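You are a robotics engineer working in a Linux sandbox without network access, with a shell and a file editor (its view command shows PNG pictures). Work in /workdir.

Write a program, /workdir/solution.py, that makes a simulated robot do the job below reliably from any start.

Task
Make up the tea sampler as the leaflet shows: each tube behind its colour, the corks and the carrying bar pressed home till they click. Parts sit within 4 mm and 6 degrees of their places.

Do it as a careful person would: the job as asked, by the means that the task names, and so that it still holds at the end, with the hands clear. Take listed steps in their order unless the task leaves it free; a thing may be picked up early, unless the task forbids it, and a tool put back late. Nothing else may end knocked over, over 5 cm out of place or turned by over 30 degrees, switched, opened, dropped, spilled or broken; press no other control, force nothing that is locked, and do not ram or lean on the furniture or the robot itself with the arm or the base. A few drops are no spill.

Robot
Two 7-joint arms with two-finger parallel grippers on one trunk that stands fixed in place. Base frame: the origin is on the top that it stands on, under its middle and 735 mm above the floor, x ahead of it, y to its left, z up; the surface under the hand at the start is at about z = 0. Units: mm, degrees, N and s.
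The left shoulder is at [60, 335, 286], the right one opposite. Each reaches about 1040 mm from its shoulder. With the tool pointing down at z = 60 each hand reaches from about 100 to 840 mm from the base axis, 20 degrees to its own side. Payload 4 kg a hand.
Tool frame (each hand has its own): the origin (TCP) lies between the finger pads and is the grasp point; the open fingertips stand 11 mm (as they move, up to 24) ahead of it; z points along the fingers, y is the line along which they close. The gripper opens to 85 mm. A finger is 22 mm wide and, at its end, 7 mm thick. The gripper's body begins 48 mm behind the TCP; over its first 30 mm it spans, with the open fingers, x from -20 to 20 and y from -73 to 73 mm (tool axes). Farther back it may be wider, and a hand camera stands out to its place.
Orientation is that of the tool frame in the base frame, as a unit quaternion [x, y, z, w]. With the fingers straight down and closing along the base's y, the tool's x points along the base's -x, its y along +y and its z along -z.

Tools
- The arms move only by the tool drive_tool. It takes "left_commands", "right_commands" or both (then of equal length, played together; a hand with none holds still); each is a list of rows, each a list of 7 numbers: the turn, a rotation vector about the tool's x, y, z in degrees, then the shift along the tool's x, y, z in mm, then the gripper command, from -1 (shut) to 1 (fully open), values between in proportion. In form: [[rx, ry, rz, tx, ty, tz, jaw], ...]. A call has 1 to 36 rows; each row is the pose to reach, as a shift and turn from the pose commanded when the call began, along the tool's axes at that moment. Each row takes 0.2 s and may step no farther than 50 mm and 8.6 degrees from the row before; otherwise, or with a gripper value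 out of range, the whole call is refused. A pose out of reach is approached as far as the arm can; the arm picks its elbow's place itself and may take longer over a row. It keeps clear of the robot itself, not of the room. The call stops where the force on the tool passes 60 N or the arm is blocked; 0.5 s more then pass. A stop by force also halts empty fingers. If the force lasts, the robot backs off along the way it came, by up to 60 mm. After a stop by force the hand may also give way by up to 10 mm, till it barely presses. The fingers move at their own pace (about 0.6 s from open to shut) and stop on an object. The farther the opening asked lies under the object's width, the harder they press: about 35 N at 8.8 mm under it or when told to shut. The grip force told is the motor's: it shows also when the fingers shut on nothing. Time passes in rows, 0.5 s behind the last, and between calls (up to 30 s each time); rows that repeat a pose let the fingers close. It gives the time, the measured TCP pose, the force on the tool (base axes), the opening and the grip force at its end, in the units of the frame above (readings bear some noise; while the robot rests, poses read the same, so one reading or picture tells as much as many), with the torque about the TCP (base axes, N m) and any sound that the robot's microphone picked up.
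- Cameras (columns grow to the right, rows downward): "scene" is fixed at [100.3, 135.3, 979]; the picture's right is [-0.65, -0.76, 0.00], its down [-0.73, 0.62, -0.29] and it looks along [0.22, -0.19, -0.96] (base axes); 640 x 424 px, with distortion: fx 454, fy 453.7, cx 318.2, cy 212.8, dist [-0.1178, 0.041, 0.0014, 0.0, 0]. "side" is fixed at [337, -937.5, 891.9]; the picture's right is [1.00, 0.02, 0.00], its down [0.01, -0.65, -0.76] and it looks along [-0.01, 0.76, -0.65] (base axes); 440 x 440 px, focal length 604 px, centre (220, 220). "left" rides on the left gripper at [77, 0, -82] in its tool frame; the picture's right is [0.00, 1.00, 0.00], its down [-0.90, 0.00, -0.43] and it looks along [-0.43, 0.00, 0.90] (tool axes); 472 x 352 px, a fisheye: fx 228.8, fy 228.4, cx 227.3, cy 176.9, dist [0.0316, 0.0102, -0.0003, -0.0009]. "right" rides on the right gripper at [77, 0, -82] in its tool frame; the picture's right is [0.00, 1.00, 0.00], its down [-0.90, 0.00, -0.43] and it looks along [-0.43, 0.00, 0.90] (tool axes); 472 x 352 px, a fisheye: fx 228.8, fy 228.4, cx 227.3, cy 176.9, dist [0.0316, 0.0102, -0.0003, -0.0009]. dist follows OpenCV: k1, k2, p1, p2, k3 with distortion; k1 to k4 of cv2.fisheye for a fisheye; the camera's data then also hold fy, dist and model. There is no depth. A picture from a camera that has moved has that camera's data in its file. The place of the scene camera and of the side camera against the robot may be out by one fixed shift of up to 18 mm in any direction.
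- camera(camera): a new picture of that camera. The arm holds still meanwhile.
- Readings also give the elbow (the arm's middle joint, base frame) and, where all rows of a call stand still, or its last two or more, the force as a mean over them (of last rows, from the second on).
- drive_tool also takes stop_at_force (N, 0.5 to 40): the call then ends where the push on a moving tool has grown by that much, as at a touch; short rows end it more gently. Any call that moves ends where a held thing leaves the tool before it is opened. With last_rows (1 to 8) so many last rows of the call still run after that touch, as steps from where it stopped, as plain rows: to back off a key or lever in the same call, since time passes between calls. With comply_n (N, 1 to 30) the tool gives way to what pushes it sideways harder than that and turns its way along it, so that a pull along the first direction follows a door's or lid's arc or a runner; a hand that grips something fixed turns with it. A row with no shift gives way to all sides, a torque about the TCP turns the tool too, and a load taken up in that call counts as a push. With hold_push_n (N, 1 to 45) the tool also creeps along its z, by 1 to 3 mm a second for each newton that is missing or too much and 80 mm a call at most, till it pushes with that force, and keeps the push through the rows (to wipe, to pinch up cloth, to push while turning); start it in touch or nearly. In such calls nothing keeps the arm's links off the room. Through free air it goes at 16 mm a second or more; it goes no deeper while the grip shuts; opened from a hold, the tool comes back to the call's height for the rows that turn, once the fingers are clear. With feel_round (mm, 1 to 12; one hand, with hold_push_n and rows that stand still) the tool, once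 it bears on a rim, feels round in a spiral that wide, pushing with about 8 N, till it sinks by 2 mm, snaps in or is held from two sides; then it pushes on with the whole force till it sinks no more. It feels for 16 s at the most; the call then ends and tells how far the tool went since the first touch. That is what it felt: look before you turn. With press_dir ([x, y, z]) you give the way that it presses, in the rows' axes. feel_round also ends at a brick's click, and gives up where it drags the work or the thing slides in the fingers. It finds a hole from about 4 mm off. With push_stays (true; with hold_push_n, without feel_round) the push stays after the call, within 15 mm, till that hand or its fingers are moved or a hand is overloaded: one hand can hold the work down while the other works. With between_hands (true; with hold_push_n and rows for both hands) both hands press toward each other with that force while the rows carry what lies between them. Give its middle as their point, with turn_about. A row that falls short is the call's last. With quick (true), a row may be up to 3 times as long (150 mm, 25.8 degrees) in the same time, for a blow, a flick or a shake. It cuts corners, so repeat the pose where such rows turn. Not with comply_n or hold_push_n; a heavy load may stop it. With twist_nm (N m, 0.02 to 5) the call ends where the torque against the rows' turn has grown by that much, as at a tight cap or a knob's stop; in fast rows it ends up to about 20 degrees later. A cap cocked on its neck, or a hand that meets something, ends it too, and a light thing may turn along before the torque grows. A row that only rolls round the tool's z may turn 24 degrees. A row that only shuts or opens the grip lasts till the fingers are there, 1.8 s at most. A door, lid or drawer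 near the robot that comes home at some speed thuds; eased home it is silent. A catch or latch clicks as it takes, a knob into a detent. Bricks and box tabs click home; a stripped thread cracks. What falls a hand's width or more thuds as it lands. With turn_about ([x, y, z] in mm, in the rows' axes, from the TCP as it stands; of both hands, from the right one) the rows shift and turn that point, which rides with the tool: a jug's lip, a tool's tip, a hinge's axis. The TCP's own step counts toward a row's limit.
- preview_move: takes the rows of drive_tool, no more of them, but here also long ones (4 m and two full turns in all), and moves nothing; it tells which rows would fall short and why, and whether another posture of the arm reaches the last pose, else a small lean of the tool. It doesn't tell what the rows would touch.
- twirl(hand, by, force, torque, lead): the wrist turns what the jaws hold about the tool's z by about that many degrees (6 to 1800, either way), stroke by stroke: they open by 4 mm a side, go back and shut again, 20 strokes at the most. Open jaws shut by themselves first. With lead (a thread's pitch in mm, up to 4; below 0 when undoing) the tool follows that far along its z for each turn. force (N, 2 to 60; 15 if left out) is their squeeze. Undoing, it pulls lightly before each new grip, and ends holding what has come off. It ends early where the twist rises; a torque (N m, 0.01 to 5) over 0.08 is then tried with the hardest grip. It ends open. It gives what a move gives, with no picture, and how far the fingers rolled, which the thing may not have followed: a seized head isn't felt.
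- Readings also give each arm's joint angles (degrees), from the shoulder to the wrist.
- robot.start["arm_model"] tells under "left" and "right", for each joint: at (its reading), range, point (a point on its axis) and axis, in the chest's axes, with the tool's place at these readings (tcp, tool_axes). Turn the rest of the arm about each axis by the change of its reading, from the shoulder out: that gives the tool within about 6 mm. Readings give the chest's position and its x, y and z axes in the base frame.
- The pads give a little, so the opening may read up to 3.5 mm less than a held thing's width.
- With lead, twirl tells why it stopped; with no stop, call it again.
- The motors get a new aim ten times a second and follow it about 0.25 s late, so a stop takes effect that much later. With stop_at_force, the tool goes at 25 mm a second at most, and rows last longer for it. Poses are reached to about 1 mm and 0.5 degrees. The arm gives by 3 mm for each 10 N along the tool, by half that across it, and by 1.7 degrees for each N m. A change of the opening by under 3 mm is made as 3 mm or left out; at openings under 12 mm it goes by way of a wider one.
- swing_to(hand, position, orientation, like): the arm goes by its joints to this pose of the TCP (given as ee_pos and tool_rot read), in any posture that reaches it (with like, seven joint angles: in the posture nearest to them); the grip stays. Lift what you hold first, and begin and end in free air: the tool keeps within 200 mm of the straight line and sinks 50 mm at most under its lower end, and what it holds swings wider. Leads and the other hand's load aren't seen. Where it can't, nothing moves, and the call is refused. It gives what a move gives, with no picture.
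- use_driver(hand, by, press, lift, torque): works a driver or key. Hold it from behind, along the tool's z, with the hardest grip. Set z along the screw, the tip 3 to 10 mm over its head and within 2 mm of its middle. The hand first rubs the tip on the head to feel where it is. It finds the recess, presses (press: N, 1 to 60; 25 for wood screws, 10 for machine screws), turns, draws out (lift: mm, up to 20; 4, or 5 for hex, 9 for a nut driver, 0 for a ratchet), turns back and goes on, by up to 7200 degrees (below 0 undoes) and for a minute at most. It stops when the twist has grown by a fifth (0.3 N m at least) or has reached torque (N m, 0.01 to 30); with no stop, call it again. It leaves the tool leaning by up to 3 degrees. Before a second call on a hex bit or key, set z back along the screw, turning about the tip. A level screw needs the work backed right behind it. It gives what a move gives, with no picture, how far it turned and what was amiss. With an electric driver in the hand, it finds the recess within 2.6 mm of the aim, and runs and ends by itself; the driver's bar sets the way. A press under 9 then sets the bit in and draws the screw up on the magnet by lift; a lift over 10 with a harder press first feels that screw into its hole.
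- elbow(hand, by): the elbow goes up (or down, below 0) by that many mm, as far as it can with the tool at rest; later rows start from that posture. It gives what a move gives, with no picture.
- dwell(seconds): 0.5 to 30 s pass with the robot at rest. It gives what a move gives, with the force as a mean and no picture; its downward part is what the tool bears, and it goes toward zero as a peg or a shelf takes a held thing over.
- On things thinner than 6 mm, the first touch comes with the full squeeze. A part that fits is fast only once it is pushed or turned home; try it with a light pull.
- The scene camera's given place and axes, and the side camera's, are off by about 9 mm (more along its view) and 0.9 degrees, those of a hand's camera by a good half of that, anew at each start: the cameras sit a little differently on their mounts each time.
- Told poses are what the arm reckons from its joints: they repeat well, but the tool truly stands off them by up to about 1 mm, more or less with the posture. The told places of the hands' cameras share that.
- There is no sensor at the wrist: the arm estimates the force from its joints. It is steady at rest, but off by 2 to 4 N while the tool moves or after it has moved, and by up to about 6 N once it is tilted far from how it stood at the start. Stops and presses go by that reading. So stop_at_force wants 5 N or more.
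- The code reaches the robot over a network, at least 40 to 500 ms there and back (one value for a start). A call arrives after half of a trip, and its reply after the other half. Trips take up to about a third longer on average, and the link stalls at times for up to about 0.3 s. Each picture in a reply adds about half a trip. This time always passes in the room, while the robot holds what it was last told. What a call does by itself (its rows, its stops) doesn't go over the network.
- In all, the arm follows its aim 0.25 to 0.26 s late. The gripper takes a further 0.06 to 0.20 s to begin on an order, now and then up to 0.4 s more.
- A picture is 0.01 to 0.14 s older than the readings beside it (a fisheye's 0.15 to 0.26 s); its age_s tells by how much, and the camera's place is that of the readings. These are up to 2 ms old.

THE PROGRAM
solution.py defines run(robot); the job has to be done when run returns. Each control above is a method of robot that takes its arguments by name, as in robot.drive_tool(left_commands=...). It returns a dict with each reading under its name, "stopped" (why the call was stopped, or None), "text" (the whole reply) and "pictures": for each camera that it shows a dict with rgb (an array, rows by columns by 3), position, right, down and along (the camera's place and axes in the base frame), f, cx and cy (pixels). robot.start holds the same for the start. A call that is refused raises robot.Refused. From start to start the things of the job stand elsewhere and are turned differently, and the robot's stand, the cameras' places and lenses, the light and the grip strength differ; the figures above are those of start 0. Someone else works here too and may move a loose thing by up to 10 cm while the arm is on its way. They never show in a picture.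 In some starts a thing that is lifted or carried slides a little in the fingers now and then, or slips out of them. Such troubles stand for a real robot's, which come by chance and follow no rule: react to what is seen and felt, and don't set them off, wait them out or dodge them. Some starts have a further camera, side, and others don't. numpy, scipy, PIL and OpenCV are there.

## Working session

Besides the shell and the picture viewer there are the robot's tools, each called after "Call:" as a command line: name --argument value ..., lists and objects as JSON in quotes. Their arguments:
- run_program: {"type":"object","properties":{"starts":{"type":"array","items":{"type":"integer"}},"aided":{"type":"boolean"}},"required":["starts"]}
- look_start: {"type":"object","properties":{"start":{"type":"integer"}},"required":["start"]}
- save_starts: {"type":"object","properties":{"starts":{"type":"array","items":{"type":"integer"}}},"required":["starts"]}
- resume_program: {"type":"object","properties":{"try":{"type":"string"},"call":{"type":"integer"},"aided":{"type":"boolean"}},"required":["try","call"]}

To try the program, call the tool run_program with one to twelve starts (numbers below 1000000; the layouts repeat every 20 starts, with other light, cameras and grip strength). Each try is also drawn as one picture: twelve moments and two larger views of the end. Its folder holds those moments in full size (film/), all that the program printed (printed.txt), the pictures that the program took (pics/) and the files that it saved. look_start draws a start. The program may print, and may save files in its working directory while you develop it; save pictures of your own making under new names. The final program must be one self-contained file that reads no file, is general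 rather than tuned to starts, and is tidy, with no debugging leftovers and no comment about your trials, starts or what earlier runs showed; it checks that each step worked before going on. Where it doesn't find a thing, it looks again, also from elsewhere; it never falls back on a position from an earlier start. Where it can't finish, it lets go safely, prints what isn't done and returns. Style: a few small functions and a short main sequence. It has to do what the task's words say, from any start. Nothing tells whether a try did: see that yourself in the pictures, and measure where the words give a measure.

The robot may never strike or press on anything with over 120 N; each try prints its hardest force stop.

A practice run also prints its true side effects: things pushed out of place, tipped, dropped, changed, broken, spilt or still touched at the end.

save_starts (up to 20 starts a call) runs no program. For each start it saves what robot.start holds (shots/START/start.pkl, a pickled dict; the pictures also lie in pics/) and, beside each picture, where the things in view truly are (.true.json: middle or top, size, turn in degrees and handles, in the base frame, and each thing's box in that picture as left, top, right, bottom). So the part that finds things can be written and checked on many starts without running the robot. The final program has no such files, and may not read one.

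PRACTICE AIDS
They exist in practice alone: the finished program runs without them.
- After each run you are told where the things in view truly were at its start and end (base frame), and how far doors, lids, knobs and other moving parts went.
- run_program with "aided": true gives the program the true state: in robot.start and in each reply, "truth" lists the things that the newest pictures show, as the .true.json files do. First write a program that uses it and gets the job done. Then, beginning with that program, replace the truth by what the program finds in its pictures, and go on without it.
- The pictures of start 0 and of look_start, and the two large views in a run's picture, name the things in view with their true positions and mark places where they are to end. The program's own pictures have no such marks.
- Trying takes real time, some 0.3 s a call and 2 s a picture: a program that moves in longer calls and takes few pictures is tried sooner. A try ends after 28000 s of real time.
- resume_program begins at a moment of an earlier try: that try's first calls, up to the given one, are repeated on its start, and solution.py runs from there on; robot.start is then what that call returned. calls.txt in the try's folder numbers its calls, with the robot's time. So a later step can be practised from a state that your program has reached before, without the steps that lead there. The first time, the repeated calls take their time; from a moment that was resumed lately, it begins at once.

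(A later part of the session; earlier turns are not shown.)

Call:
run_program --starts '[178,179,180,181,182,183,184,185,188,189,190,191]' --aided false

```text
start 178: the program ran to its end; ended at 583 s after 365 calls; force stops 0; side effects: none; picture: runs/051_start178/film.png
truly, at the start (base frame, mm): hole plate middle [311.0, -4.0, 21.0], turned -90.0 degrees; green tea tube middle [291.0, 196.0, 57.0], turned -90.0 degrees; yellow tea tube middle [291.0, 316.0, 57.0], turned -90.0 degrees; red tea tube middle [391.0, 226.0, 57.0], turned -90.0 degrees; blue tea tube middle [291.0, 256.0, 57.0], turned -90.0 degrees; white tea tube middle [391.0, 286.0, 57.0], turned -90.0 degrees; cork middle [301.0, -204.0, 22.0], turned -90.0 degrees; cork middle [301.0, -264.0, 22.0], turned -90.0 degrees; cork middle [311.0, -334.0, 22.0], turned -151.0 degrees; cork middle [381.0, -234.0, 22.0], turned -90.0 degrees; cork middle [390.0, -296.0, 22.0], turned 145.0 degrees; carrying bar middle [241.0, -4.0, 26.0], turned -90.0 degrees; sampler rack middle [413.0, -4.0, 79.0], turned -90.0 degrees; sampler leaflet middle [622.0, -141.0, 133.0], turned -88.0 degrees; sampler work board middle [351.0, -4.0, 16.0], turned -90.0 degrees
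truly, at the end (base frame, mm): hole plate middle [421.0, -4.0, 71.0], turned -90.0 degrees; green tea tube middle [422.0, 82.0, 75.0], turned -90.0 degrees; yellow tea tube middle [421.0, 39.0, 75.0], turned -90.0 degrees; red tea tube middle [422.0, -4.0, 75.0], turned -90.0 degrees; blue tea tube middle [420.0, -47.0, 75.0], turned -90.0 degrees; white tea tube middle [422.0, -91.0, 75.0], turned -79.0 degrees; cork middle [420.0, -47.0, 123.0], turned -90.0 degrees; cork middle [422.0, -4.0, 123.0], turned -90.0 degrees; cork middle [422.0, 82.0, 123.0], turned -151.0 degrees; cork middle [422.0, -91.0, 123.0], turned -90.0 degrees; cork middle [421.0, 39.0, 123.0], turned 148.0 degrees; carrying bar middle [421.0, -4.0, 147.0], turned -90.0 degrees; sampler leaflet middle [622.0, -141.0, 133.0], turned -88.0 degrees; sampler work board middle [351.0, -4.0, 16.0], turned -90.0 degrees; sampler rack middle [414.0, -4.0, 79.0], turned -90.0 degrees
All parts are in their places.

start 179: the program ran to its end; ended at 601 s after 356 calls; force stops 0; side effects: none; picture: runs/051_start179/film.png
truly, at the start (base frame, mm): hole plate middle [311.0, -54.0, 21.0], turned -90.0 degrees; green tea tube middle [291.0, 146.0, 57.0], turned -90.0 degrees; yellow tea tube middle [291.0, 266.0, 57.0], turned -90.0 degrees; red tea tube middle [391.0, 176.0, 57.0], turned -90.0 degrees; blue tea tube middle [291.0, 206.0, 57.0], turned -90.0 degrees; white tea tube middle [391.0, 236.0, 57.0], turned -90.0 degrees; cork middle [289.0, -274.0, 22.0], turned 90.0 degrees; cork middle [301.0, -314.0, 22.0], turned -90.0 degrees; cork middle [301.0, -374.0, 22.0], turned -90.0 degrees; cork middle [381.0, -284.0, 22.0], turned -90.0 degrees; cork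 middle [387.0, -334.0, 22.0], turned -59.0 degrees; carrying bar middle [241.0, -54.0, 26.0], turned -90.0 degrees; sampler rack middle [413.0, -54.0, 79.0], turned -90.0 degrees; sampler leaflet middle [626.0, -198.0, 133.0], turned -89.0 degrees; sampler work board middle [351.0, -54.0, 16.0], turned -90.0 degrees
truly, at the end (base frame, mm): hole plate middle [422.0, -53.0, 71.0], turned -90.0 degrees; green tea tube middle [422.0, 32.0, 75.0], turned -90.0 degrees; yellow tea tube middle [421.0, -11.0, 75.0], turned -90.0 degrees; red tea tube middle [421.0, -53.0, 75.0], turned -90.0 degrees; blue tea tube middle [421.0, -96.0, 75.0], turned -90.0 degrees; white tea tube middle [422.0, -140.0, 75.0], turned -90.0 degrees; cork middle [421.0, -53.0, 123.0], turned 61.0 degrees; cork middle [421.0, -11.0, 123.0], turned -104.0 degrees; cork middle [422.0, 32.0, 123.0], turned -90.0 degrees; cork middle [422.0, -140.0, 123.0], turned -90.0 degrees; cork middle [421.0, -96.0, 123.0], turned -60.0 degrees; carrying bar middle [421.0, -54.0, 147.0], turned -90.0 degrees; sampler leaflet middle [626.0, -198.0, 133.0], turned -89.0 degrees; sampler work board middle [351.0, -54.0, 16.0], turned -90.0 degrees; sampler rack middle [414.0, -54.0, 79.0], turned -90.0 degrees
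All parts are in their places.

start 180: the program ran to its end; ended at 640 s after 352 calls; force stops 0; side effects: none; picture: runs/051_start180/film.png
truly, at the start (base frame, mm): hole plate middle [311.0, -4.0, 21.0], turned -90.0 degrees; green tea tube middle [291.0, 196.0, 57.0], turned -90.0 degrees; yellow tea tube middle [291.0, 316.0, 57.0], turned -90.0 degrees; red tea tube middle [391.0, 226.0, 57.0], turned -90.0 degrees; blue tea tube middle [291.0, 256.0, 57.0], turned -90.0 degrees; white tea tube middle [391.0, 286.0, 57.0], turned -90.0 degrees; cork middle [297.0, -191.0, 22.0], turned 29.0 degrees; cork middle [301.0, -264.0, 22.0], turned -90.0 degrees; cork middle [301.0, -324.0, 22.0], turned -90.0 degrees; cork middle [381.0, -234.0, 22.0], turned -90.0 degrees; cork middle [381.0, -294.0, 22.0], turned -90.0 degrees; carrying bar middle [241.0, -4.0, 26.0], turned -90.0 degrees; sampler rack middle [413.0, -4.0, 79.0], turned -90.0 degrees; sampler work board middle [351.0, -4.0, 16.0], turned -90.0 degrees; sampler leaflet middle [614.0, -133.0, 133.0], turned -90.0 degrees
truly, at the end (base frame, mm): hole plate middle [422.0, -3.0, 71.0], turned -90.0 degrees; green tea tube middle [421.0, 82.0, 75.0], turned -90.0 degrees; yellow tea tube middle [421.0, 39.0, 75.0], turned -90.0 degrees; red tea tube middle [421.0, -4.0, 75.0], turned -90.0 degrees; blue tea tube middle [422.0, -47.0, 75.0], turned -90.0 degrees; white tea tube middle [422.0, -90.0, 75.0], turned -90.0 degrees; cork middle [422.0, -47.0, 123.0], turned 30.0 degrees; cork middle [421.0, 39.0, 123.0], turned -165.0 degrees; cork middle [421.0, 82.0, 123.0], turned -90.0 degrees; cork middle [422.0, -90.0, 123.0], turned -90.0 degrees; cork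 middle [421.0, -4.0, 123.0], turned -90.0 degrees; carrying bar middle [421.0, -4.0, 147.0], turned -90.0 degrees; sampler leaflet middle [614.0, -133.0, 133.0], turned -90.0 degrees; sampler work board middle [351.0, -4.0, 16.0], turned -90.0 degrees; sampler rack middle [414.0, -4.0, 79.0], turned -90.0 degrees
All parts are in their places.

start 181: the program ran to its end; ended at 664 s after 345 calls; force stops 0; side effects: none; picture: runs/051_start181/film.png
truly, at the start (base frame, mm): hole plate middle [317.0, 30.0, 21.0], turned -82.0 degrees; green tea tube middle [291.0, 246.0, 57.0], turned -90.0 degrees; yellow tea tube middle [291.0, 366.0, 57.0], turned -90.0 degrees; red tea tube middle [391.0, 276.0, 57.0], turned -90.0 degrees; blue tea tube middle [291.0, 306.0, 57.0], turned -90.0 degrees; white tea tube middle [391.0, 336.0, 57.0], turned -90.0 degrees; cork middle [315.0, -146.0, 22.0], turned -95.0 degrees; cork middle [301.0, -214.0, 22.0], turned -90.0 degrees; cork middle [301.0, -274.0, 22.0], turned -90.0 degrees; cork middle [381.0, -184.0, 22.0], turned -90.0 degrees; cork middle [381.0, -244.0, 22.0], turned -90.0 degrees; carrying bar middle [241.0, 46.0, 26.0], turned -90.0 degrees; sampler leaflet middle [627.0, -57.0, 133.0], turned -90.0 degrees; sampler rack middle [414.0, 46.0, 79.0], turned -90.0 degrees; sampler work board middle [351.0, 46.0, 16.0], turned -90.0 degrees
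truly, at the end (base frame, mm): hole plate middle [422.0, 47.0, 71.0], turned -90.0 degrees; green tea tube middle [422.0, 132.0, 75.0], turned -90.0 degrees; yellow tea tube middle [422.0, 90.0, 75.0], turned -90.0 degrees; red tea tube middle [422.0, 47.0, 75.0], turned -90.0 degrees; blue tea tube middle [422.0, 4.0, 75.0], turned -90.0 degrees; white tea tube middle [421.0, -40.0, 75.0], turned -90.0 degrees; cork middle [422.0, 4.0, 123.0], turned -96.0 degrees; cork middle [422.0, 90.0, 123.0], turned -90.0 degrees; cork middle [422.0, 132.0, 123.0], turned -90.0 degrees; cork middle [421.0, -40.0, 123.0], turned -90.0 degrees; cork middle [422.0, 47.0, 123.0], turned -90.0 degrees; carrying bar middle [421.0, 46.0, 147.0], turned -90.0 degrees; sampler leaflet middle [627.0, -57.0, 133.0], turned -90.0 degrees; sampler work board middle [351.0, 46.0, 16.0], turned -90.0 degrees; sampler rack middle [414.0, 46.0, 79.0], turned -90.0 degrees
All parts are in their places.

start 182: the program ran to its end; ended at 582 s after 349 calls; force stops 0; side effects: none; picture: runs/051_start182/film.png
truly, at the start (base frame, mm): hole plate middle [289.0, -1.0, 21.0], turned 91.0 degrees; green tea tube middle [291.0, 196.0, 57.0], turned -90.0 degrees; yellow tea tube middle [291.0, 316.0, 57.0], turned -90.0 degrees; red tea tube middle [391.0, 226.0, 57.0], turned -90.0 degrees; blue tea tube middle [291.0, 256.0, 57.0], turned -90.0 degrees; white tea tube middle [391.0, 286.0, 57.0], turned -90.0 degrees; cork middle [301.0, -204.0, 22.0], turned -90.0 degrees; cork middle [301.0, -264.0, 22.0], turned -90.0 degrees; cork middle [295.0, -309.0, 22.0], turned 176.0 degrees; cork middle [381.0, -234.0, 22.0], turned -90.0 degrees; cork middle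 [381.0, -294.0, 22.0], turned -90.0 degrees; carrying bar middle [241.0, -4.0, 26.0], turned -90.0 degrees; sampler leaflet middle [617.0, -142.0, 133.0], turned -90.0 degrees; sampler rack middle [413.0, -4.0, 79.0], turned -90.0 degrees; sampler work board middle [351.0, -4.0, 16.0], turned -90.0 degrees
truly, at the end (base frame, mm): hole plate middle [422.0, -3.0, 71.0], turned 90.0 degrees; green tea tube middle [422.0, 83.0, 75.0], turned -90.0 degrees; yellow tea tube middle [421.0, 40.0, 75.0], turned -90.0 degrees; red tea tube middle [422.0, -3.0, 75.0], turned -90.0 degrees; blue tea tube middle [422.0, -46.0, 75.0], turned -90.0 degrees; white tea tube middle [422.0, -89.0, 75.0], turned -90.0 degrees; cork middle [422.0, -46.0, 123.0], turned -90.0 degrees; cork middle [422.0, -3.0, 123.0], turned -90.0 degrees; cork middle [422.0, 83.0, 123.0], turned 161.0 degrees; cork middle [422.0, -89.0, 123.0], turned -90.0 degrees; cork middle [421.0, 40.0, 123.0], turned -90.0 degrees; carrying bar middle [421.0, -3.0, 147.0], turned -90.0 degrees; sampler leaflet middle [617.0, -142.0, 133.0], turned -90.0 degrees; sampler work board middle [351.0, -4.0, 16.0], turned -90.0 degrees; sampler rack middle [414.0, -3.0, 79.0], turned -90.0 degrees
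All parts are in their places.

start 183: the program ran to its end; ended at 648 s after 374 calls; force stops 0; side effects: none; picture: runs/051_start183/film.png
truly, at the start (base frame, mm): hole plate middle [308.0, 21.0, 21.0], turned -98.0 degrees; green tea tube middle [291.0, 196.0, 57.0], turned -90.0 degrees; yellow tea tube middle [291.0, 316.0, 57.0], turned -90.0 degrees; red tea tube middle [391.0, 226.0, 57.0], turned -90.0 degrees; blue tea tube middle [291.0, 256.0, 57.0], turned -90.0 degrees; white tea tube middle [391.0, 286.0, 57.0], turned -90.0 degrees; cork middle [319.0, -193.0, 22.0], turned -76.0 degrees; cork middle [315.0, -255.0, 22.0], turned 52.0 degrees; cork middle [301.0, -324.0, 22.0], turned -90.0 degrees; cork middle [381.0, -234.0, 22.0], turned -90.0 degrees; cork middle [381.0, -294.0, 22.0], turned -90.0 degrees; carrying bar middle [241.0, -4.0, 26.0], turned -90.0 degrees; sampler rack middle [413.0, -4.0, 79.0], turned -90.0 degrees; sampler work board middle [351.0, -4.0, 16.0], turned -90.0 degrees; sampler leaflet middle [620.0, -163.0, 133.0], turned -89.0 degrees
truly, at the end (base frame, mm): hole plate middle [422.0, -3.0, 71.0], turned -90.0 degrees; green tea tube middle [421.0, 82.0, 75.0], turned -90.0 degrees; yellow tea tube middle [421.0, 40.0, 75.0], turned -78.0 degrees; red tea tube middle [422.0, -4.0, 75.0], turned -90.0 degrees; blue tea tube middle [421.0, -47.0, 75.0], turned -90.0 degrees; white tea tube middle [422.0, -90.0, 75.0], turned -90.0 degrees; cork middle [422.0, -90.0, 123.0], turned -76.0 degrees; cork middle [422.0, -4.0, 123.0], turned -18.0 degrees; cork middle [421.0, 82.0, 123.0], turned -90.0 degrees; cork middle [421.0, -47.0, 123.0], turned -13.0 degrees; cork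 middle [421.0, 40.0, 123.0], turned -90.0 degrees; carrying bar middle [421.0, -4.0, 147.0], turned -90.0 degrees; sampler leaflet middle [620.0, -163.0, 133.0], turned -89.0 degrees; sampler work board middle [351.0, -4.0, 16.0], turned -90.0 degrees; sampler rack middle [414.0, -4.0, 79.0], turned -90.0 degrees
cork: it slipped from the fingers
All parts are in their places.

start 184: the program ran to its end; ended at 609 s after 384 calls; force stops 0; side effects: none; picture: runs/051_start184/film.png
truly, at the start (base frame, mm): hole plate middle [311.0, -4.0, 21.0], turned -90.0 degrees; green tea tube middle [291.0, 196.0, 57.0], turned -90.0 degrees; yellow tea tube middle [291.0, 316.0, 57.0], turned -90.0 degrees; red tea tube middle [391.0, 226.0, 57.0], turned -90.0 degrees; blue tea tube middle [291.0, 256.0, 57.0], turned -90.0 degrees; white tea tube middle [391.0, 286.0, 57.0], turned -90.0 degrees; cork middle [305.0, -213.0, 22.0], turned 85.0 degrees; cork middle [301.0, -264.0, 22.0], turned -90.0 degrees; cork middle [301.0, -324.0, 22.0], turned -90.0 degrees; cork middle [376.0, -223.0, 22.0], turned 115.0 degrees; cork middle [381.0, -294.0, 22.0], turned -90.0 degrees; carrying bar middle [241.0, -4.0, 26.0], turned -90.0 degrees; sampler rack middle [413.0, -4.0, 79.0], turned -90.0 degrees; sampler work board middle [351.0, -4.0, 16.0], turned -90.0 degrees; sampler leaflet middle [615.0, -144.0, 133.0], turned -90.0 degrees
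truly, at the end (base frame, mm): hole plate middle [422.0, -3.0, 71.0], turned -90.0 degrees; green tea tube middle [422.0, 83.0, 75.0], turned -90.0 degrees; yellow tea tube middle [422.0, 39.0, 75.0], turned -90.0 degrees; red tea tube middle [422.0, -4.0, 75.0], turned -90.0 degrees; blue tea tube middle [422.0, -47.0, 75.0], turned -90.0 degrees; white tea tube middle [422.0, -90.0, 75.0], turned -90.0 degrees; cork middle [422.0, -90.0, 123.0], turned 84.0 degrees; cork middle [422.0, -4.0, 123.0], turned -90.0 degrees; cork middle [422.0, 83.0, 123.0], turned -90.0 degrees; cork middle [422.0, -47.0, 123.0], turned 115.0 degrees; cork middle [422.0, 39.0, 123.0], turned -90.0 degrees; carrying bar middle [421.0, -4.0, 147.0], turned -90.0 degrees; sampler leaflet middle [615.0, -144.0, 133.0], turned -90.0 degrees; sampler work board middle [351.0, -4.0, 16.0], turned -90.0 degrees; sampler rack middle [414.0, -4.0, 79.0], turned -90.0 degrees
All parts are in their places.

start 185: the program ran to its end; ended at 570 s after 349 calls; force stops 0; side effects: none; picture: runs/051_start185/film.png
truly, at the start (base frame, mm): hole plate middle [330.0, 9.0, 18.0], turned -89.0 degrees; green tea tube middle [291.0, 246.0, 57.0], turned -90.0 degrees; yellow tea tube middle [291.0, 366.0, 57.0], turned -90.0 degrees; red tea tube middle [391.0, 276.0, 57.0], turned -90.0 degrees; blue tea tube middle [291.0, 306.0, 57.0], turned -90.0 degrees; white tea tube middle [391.0, 336.0, 57.0], turned -90.0 degrees; cork middle [292.0, -160.0, 22.0], turned 127.0 degrees; cork middle [301.0, -214.0, 22.0], turned -90.0 degrees; cork middle [283.0, -269.0, 22.0], turned 51.0 degrees; cork middle [381.0, -184.0, 22.0], turned -90.0 degrees; cork middle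 [381.0, -244.0, 22.0], turned -90.0 degrees; carrying bar middle [241.0, 46.0, 26.0], turned -90.0 degrees; sampler leaflet middle [623.0, -84.0, 133.0], turned -89.0 degrees; sampler rack middle [414.0, 46.0, 79.0], turned -90.0 degrees; sampler work board middle [351.0, 46.0, 16.0], turned -90.0 degrees
truly, at the end (base frame, mm): hole plate middle [422.0, 47.0, 71.0], turned -90.0 degrees; green tea tube middle [422.0, 133.0, 75.0], turned -90.0 degrees; yellow tea tube middle [421.0, 89.0, 75.0], turned -90.0 degrees; red tea tube middle [421.0, 47.0, 75.0], turned -90.0 degrees; blue tea tube middle [422.0, 3.0, 75.0], turned -90.0 degrees; white tea tube middle [422.0, -39.0, 75.0], turned -90.0 degrees; cork middle [422.0, 3.0, 123.0], turned 127.0 degrees; cork middle [421.0, 47.0, 123.0], turned -90.0 degrees; cork middle [422.0, 133.0, 123.0], turned 7.0 degrees; cork middle [422.0, -39.0, 123.0], turned -90.0 degrees; cork middle [421.0, 89.0, 123.0], turned -90.0 degrees; carrying bar middle [421.0, 46.0, 147.0], turned -90.0 degrees; sampler leaflet middle [623.0, -84.0, 133.0], turned -89.0 degrees; sampler work board middle [351.0, 46.0, 16.0], turned -90.0 degrees; sampler rack middle [414.0, 46.0, 79.0], turned -90.0 degrees
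All parts are in their places.

start 188: the program ran to its end; ended at 554 s after 347 calls; force stops 0; side effects: none; picture: runs/051_start188/film.png
truly, at the start (base frame, mm): hole plate middle [261.0, 63.0, 21.0], turned 99.0 degrees; green tea tube middle [241.0, 246.0, 57.0], turned -90.0 degrees; yellow tea tube middle [241.0, 366.0, 57.0], turned -90.0 degrees; red tea tube middle [341.0, 276.0, 57.0], turned -90.0 degrees; blue tea tube middle [241.0, 306.0, 57.0], turned -90.0 degrees; white tea tube middle [341.0, 336.0, 57.0], turned -90.0 degrees; cork middle [251.0, -154.0, 22.0], turned -90.0 degrees; cork middle [251.0, -214.0, 22.0], turned -90.0 degrees; cork middle [251.0, -274.0, 22.0], turned -90.0 degrees; cork middle [331.0, -184.0, 22.0], turned -90.0 degrees; cork middle [331.0, -244.0, 22.0], turned -90.0 degrees; carrying bar middle [191.0, 46.0, 26.0], turned -90.0 degrees; sampler leaflet middle [567.0, -100.0, 133.0], turned -91.0 degrees; sampler rack middle [363.0, 46.0, 79.0], turned -90.0 degrees; sampler work board middle [301.0, 46.0, 16.0], turned -90.0 degrees
truly, at the end (base frame, mm): hole plate middle [372.0, 46.0, 71.0], turned 90.0 degrees; green tea tube middle [372.0, 132.0, 75.0], turned -90.0 degrees; yellow tea tube middle [371.0, 89.0, 75.0], turned -86.0 degrees; red tea tube middle [372.0, 46.0, 75.0], turned -90.0 degrees; blue tea tube middle [372.0, 3.0, 75.0], turned -90.0 degrees; white tea tube middle [371.0, -40.0, 75.0], turned -90.0 degrees; cork middle [372.0, 3.0, 123.0], turned -90.0 degrees; cork middle [372.0, 46.0, 123.0], turned -150.0 degrees; cork middle [372.0, 132.0, 123.0], turned -135.0 degrees; cork middle [371.0, -40.0, 123.0], turned -90.0 degrees; cork middle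 [371.0, 89.0, 123.0], turned -90.0 degrees; carrying bar middle [371.0, 46.0, 147.0], turned -90.0 degrees; sampler leaflet middle [567.0, -100.0, 133.0], turned -91.0 degrees; sampler work board middle [301.0, 46.0, 16.0], turned -90.0 degrees; sampler rack middle [364.0, 46.0, 79.0], turned -90.0 degrees
All parts are in their places.

start 189: the program ran to its end; ended at 630 s after 352 calls; force stops 0; side effects: none; picture: runs/051_start189/film.png
truly, at the start (base frame, mm): hole plate middle [261.0, 46.0, 21.0], turned -90.0 degrees; green tea tube middle [241.0, 246.0, 57.0], turned -90.0 degrees; yellow tea tube middle [241.0, 366.0, 57.0], turned -90.0 degrees; red tea tube middle [341.0, 276.0, 57.0], turned -90.0 degrees; blue tea tube middle [241.0, 306.0, 57.0], turned -90.0 degrees; white tea tube middle [341.0, 336.0, 57.0], turned -90.0 degrees; cork middle [251.0, -154.0, 22.0], turned -90.0 degrees; cork middle [259.0, -214.0, 22.0], turned -33.0 degrees; cork middle [251.0, -274.0, 22.0], turned -90.0 degrees; cork middle [331.0, -184.0, 22.0], turned -90.0 degrees; cork middle [341.0, -235.0, 22.0], turned -87.0 degrees; carrying bar middle [191.0, 46.0, 26.0], turned -90.0 degrees; sampler leaflet middle [566.0, -74.0, 133.0], turned -90.0 degrees; sampler rack middle [364.0, 46.0, 79.0], turned -90.0 degrees; sampler work board middle [301.0, 46.0, 16.0], turned -90.0 degrees
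truly, at the end (base frame, mm): hole plate middle [371.0, 47.0, 71.0], turned -90.0 degrees; green tea tube middle [372.0, 132.0, 75.0], turned -90.0 degrees; yellow tea tube middle [372.0, 89.0, 75.0], turned -90.0 degrees; red tea tube middle [371.0, 46.0, 75.0], turned -90.0 degrees; blue tea tube middle [372.0, 3.0, 75.0], turned -90.0 degrees; white tea tube middle [371.0, -40.0, 75.0], turned -90.0 degrees; cork middle [372.0, 3.0, 123.0], turned -90.0 degrees; cork middle [372.0, 89.0, 123.0], turned -78.0 degrees; cork middle [372.0, 132.0, 123.0], turned -135.0 degrees; cork middle [371.0, -40.0, 123.0], turned -90.0 degrees; cork middle [371.0, 46.0, 123.0], turned -87.0 degrees; carrying bar middle [371.0, 46.0, 147.0], turned -90.0 degrees; sampler leaflet middle [566.0, -74.0, 133.0], turned -90.0 degrees; sampler work board middle [301.0, 46.0, 16.0], turned -90.0 degrees; sampler rack middle [364.0, 46.0, 79.0], turned -90.0 degrees
All parts are in their places.

start 190: the program ran to its end; ended at 1102 s after 526 calls; force stops 0; side effects: none; picture: runs/051_start190/film.png
truly, at the start (base frame, mm): hole plate middle [311.0, -104.0, 21.0], turned -90.0 degrees; green tea tube middle [291.0, 96.0, 57.0], turned -90.0 degrees; yellow tea tube middle [291.0, 216.0, 57.0], turned -90.0 degrees; red tea tube middle [391.0, 126.0, 57.0], turned -90.0 degrees; blue tea tube middle [291.0, 156.0, 57.0], turned -90.0 degrees; white tea tube middle [391.0, 186.0, 57.0], turned -90.0 degrees; cork middle [301.0, -304.0, 22.0], turned -90.0 degrees; cork middle [301.0, -364.0, 22.0], turned -90.0 degrees; cork middle [301.0, -424.0, 22.0], turned -90.0 degrees; cork middle [381.0, -334.0, 22.0], turned -90.0 degrees; cork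 middle [381.0, -394.0, 22.0], turned -90.0 degrees; carrying bar middle [241.0, -104.0, 26.0], turned -90.0 degrees; sampler leaflet middle [626.0, -223.0, 133.0], turned -91.0 degrees; sampler rack middle [413.0, -104.0, 79.0], turned -90.0 degrees; sampler work board middle [351.0, -104.0, 16.0], turned -90.0 degrees
truly, at the end (base frame, mm): hole plate middle [422.0, -104.0, 71.0], turned -90.0 degrees; green tea tube middle [422.0, -18.0, 75.0], turned -81.0 degrees; yellow tea tube middle [421.0, -61.0, 75.0], turned -90.0 degrees; red tea tube middle [422.0, -104.0, 75.0], turned -90.0 degrees; blue tea tube middle [422.0, -148.0, 75.0], turned -89.0 degrees; white tea tube middle [422.0, -190.0, 75.0], turned -90.0 degrees; cork middle [422.0, -190.0, 123.0], turned -90.0 degrees; cork middle [422.0, -104.0, 123.0], turned -90.0 degrees; cork middle [421.0, -61.0, 123.0], turned -60.0 degrees; cork middle [139.0, -241.0, 13.0], turned -91.0 degrees; cork middle [422.0, -148.0, 123.0], turned -12.0 degrees; carrying bar middle [241.0, -104.0, 26.0], turned -90.0 degrees; sampler work board middle [351.0, -104.0, 16.0], turned -90.0 degrees; sampler rack middle [414.0, -104.0, 79.0], turned -90.0 degrees; sampler leaflet middle [626.0, -223.0, 133.0], turned -91.0 degrees
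cork: it slipped from the fingers
cork: none is in sight
cork: the right arm fell short
cork: none is in sight
cork: none is in sight
cork: the right arm fell short
cork: the fingers didn't get down to it
cork: none is in sight
cork: the right arm fell short
cork: the right arm fell short
cork: none is in sight
cork: the right arm fell short
cork: the right arm fell short
cork: the right arm fell short
cork: the right arm fell short
Stopped (no success with the cork). Not done: cork, carrying bar.

start 191: the program ran to its end; ended at 627 s after 348 calls; force stops 0; side effects: none; picture: runs/051_start191/film.png
truly, at the start (base frame, mm): hole plate middle [263.0, 13.0, 21.0], turned -92.0 degrees; green tea tube middle [241.0, 196.0, 57.0], turned -90.0 degrees; yellow tea tube middle [241.0, 316.0, 57.0], turned -90.0 degrees; red tea tube middle [341.0, 226.0, 57.0], turned -90.0 degrees; blue tea tube middle [241.0, 256.0, 57.0], turned -90.0 degrees; white tea tube middle [341.0, 286.0, 57.0], turned -90.0 degrees; cork middle [236.0, -194.0, 22.0], turned -42.0 degrees; cork middle [251.0, -264.0, 22.0], turned -90.0 degrees; cork middle [251.0, -324.0, 22.0], turned -90.0 degrees; cork middle [331.0, -234.0, 22.0], turned -90.0 degrees; cork middle [331.0, -294.0, 22.0], turned -90.0 degrees; carrying bar middle [191.0, -4.0, 26.0], turned -90.0 degrees; sampler rack middle [363.0, -4.0, 79.0], turned -90.0 degrees; sampler work board middle [301.0, -4.0, 16.0], turned -90.0 degrees; sampler leaflet middle [574.0, -116.0, 133.0], turned -92.0 degrees
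truly, at the end (base frame, mm): hole plate middle [372.0, -3.0, 71.0], turned -90.0 degrees; green tea tube middle [372.0, 82.0, 75.0], turned -90.0 degrees; yellow tea tube middle [372.0, 39.0, 75.0], turned -90.0 degrees; red tea tube middle [372.0, -4.0, 75.0], turned -90.0 degrees; blue tea tube middle [372.0, -47.0, 75.0], turned -90.0 degrees; white tea tube middle [372.0, -90.0, 75.0], turned -90.0 degrees; cork middle [372.0, -47.0, 123.0], turned -102.0 degrees; cork middle [372.0, -4.0, 123.0], turned -165.0 degrees; cork middle [372.0, 82.0, 123.0], turned -135.0 degrees; cork middle [372.0, -90.0, 123.0], turned -90.0 degrees; cork middle [372.0, 39.0, 123.0], turned -90.0 degrees; carrying bar middle [371.0, -4.0, 147.0], turned -90.0 degrees; sampler leaflet middle [574.0, -116.0, 133.0], turned -92.0 degrees; sampler work board middle [301.0, -4.0, 16.0], turned -90.0 degrees; sampler rack middle [364.0, -4.0, 79.0], turned -90.0 degrees
All parts are in their places.
```

```bash
cd /workdir; ls runs/051_start190; cat runs/051_start190/printed.txt; wc -l runs/051_start190/calls.txt; tail -70 runs/051_start190/calls.txt | cut -c1-220
```

```text
calls.txt
film
film.png
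pics
printed.txt
solution.py
cork: it slipped from the fingers
cork: none is in sight
cork: the right arm fell short
cork: none is in sight
cork: none is in sight
cork: the right arm fell short
cork: the fingers didn't get down to it
cork: none is in sight
cork: the right arm fell short
cork: the right arm fell short
cork: none is in sight
cork: the right arm fell short
cork: the right arm fell short
cork: the right arm fell short
cork: the right arm fell short
Stopped (no success with the cork). Not done: cork, carrying bar.
526 runs/051_start190/calls.txt
457 904.2 s drive_tool
458 909.7 s drive_tool
459 909.9 s camera
460 911.9 s drive_tool
461 914.6 s drive_tool
462 914.8 s camera
463 917.1 s drive_tool
464 917.3 s camera
465 919.8 s drive_tool
466 920.0 s camera
467 922.2 s drive_tool
468 922.4 s camera
469 923.7 s drive_tool
470 929.4 s drive_tool
471 935.0 s drive_tool
472 935.1 s camera
473 937.1 s drive_tool
474 938.6 s drive_tool
475 944.1 s drive_tool
476 944.3 s camera
477 946.4 s drive_tool
478 948.5 s drive_tool
479 949.4 s drive_tool
480 963.4 s swing_to
481 968.1 s drive_tool
482 970.3 s drive_tool
483 970.6 s camera
484 972.8 s drive_tool
485 973.0 s camera
486 975.4 s drive_tool
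487 975.6 s camera
488 977.8 s drive_tool
489 978.0 s camera
490 982.2 s drive_tool
491 987.7 s drive_tool
492 987.9 s camera
493 990.0 s drive_tool
494 992.7 s drive_tool
495 998.2 s drive_tool
496 998.4 s camera
497 1000.5 s drive_tool
498 1002.6 s drive_tool
499 1010.7 s drive_tool
500 1012.0 s drive_tool
501 1025.5 s swing_to
502 1028.8 s drive_tool
503 1031.3 s drive_tool
504 1032.6 s drive_tool
505 1048.7 s swing_to
506 1052.0 s drive_tool
507 1052.2 s camera
508 1054.4 s drive_tool
509 1054.6 s camera
510 1057.2 s drive_tool
511 1057.4 s camera
512 1059.5 s drive_tool
513 1059.7 s camera
514 1061.1 s drive_tool
515 1067.1 s drive_tool
516 1072.5 s drive_tool
517 1072.7 s camera
518 1074.6 s drive_tool
519 1076.2 s drive_tool
520 1081.7 s drive_tool
521 1081.9 s camera
522 1083.9 s drive_tool
523 1086.0 s drive_tool
524 1086.9 s swing_to
525 1087.8 s drive_tool
526 1102.4 s swing_to
```

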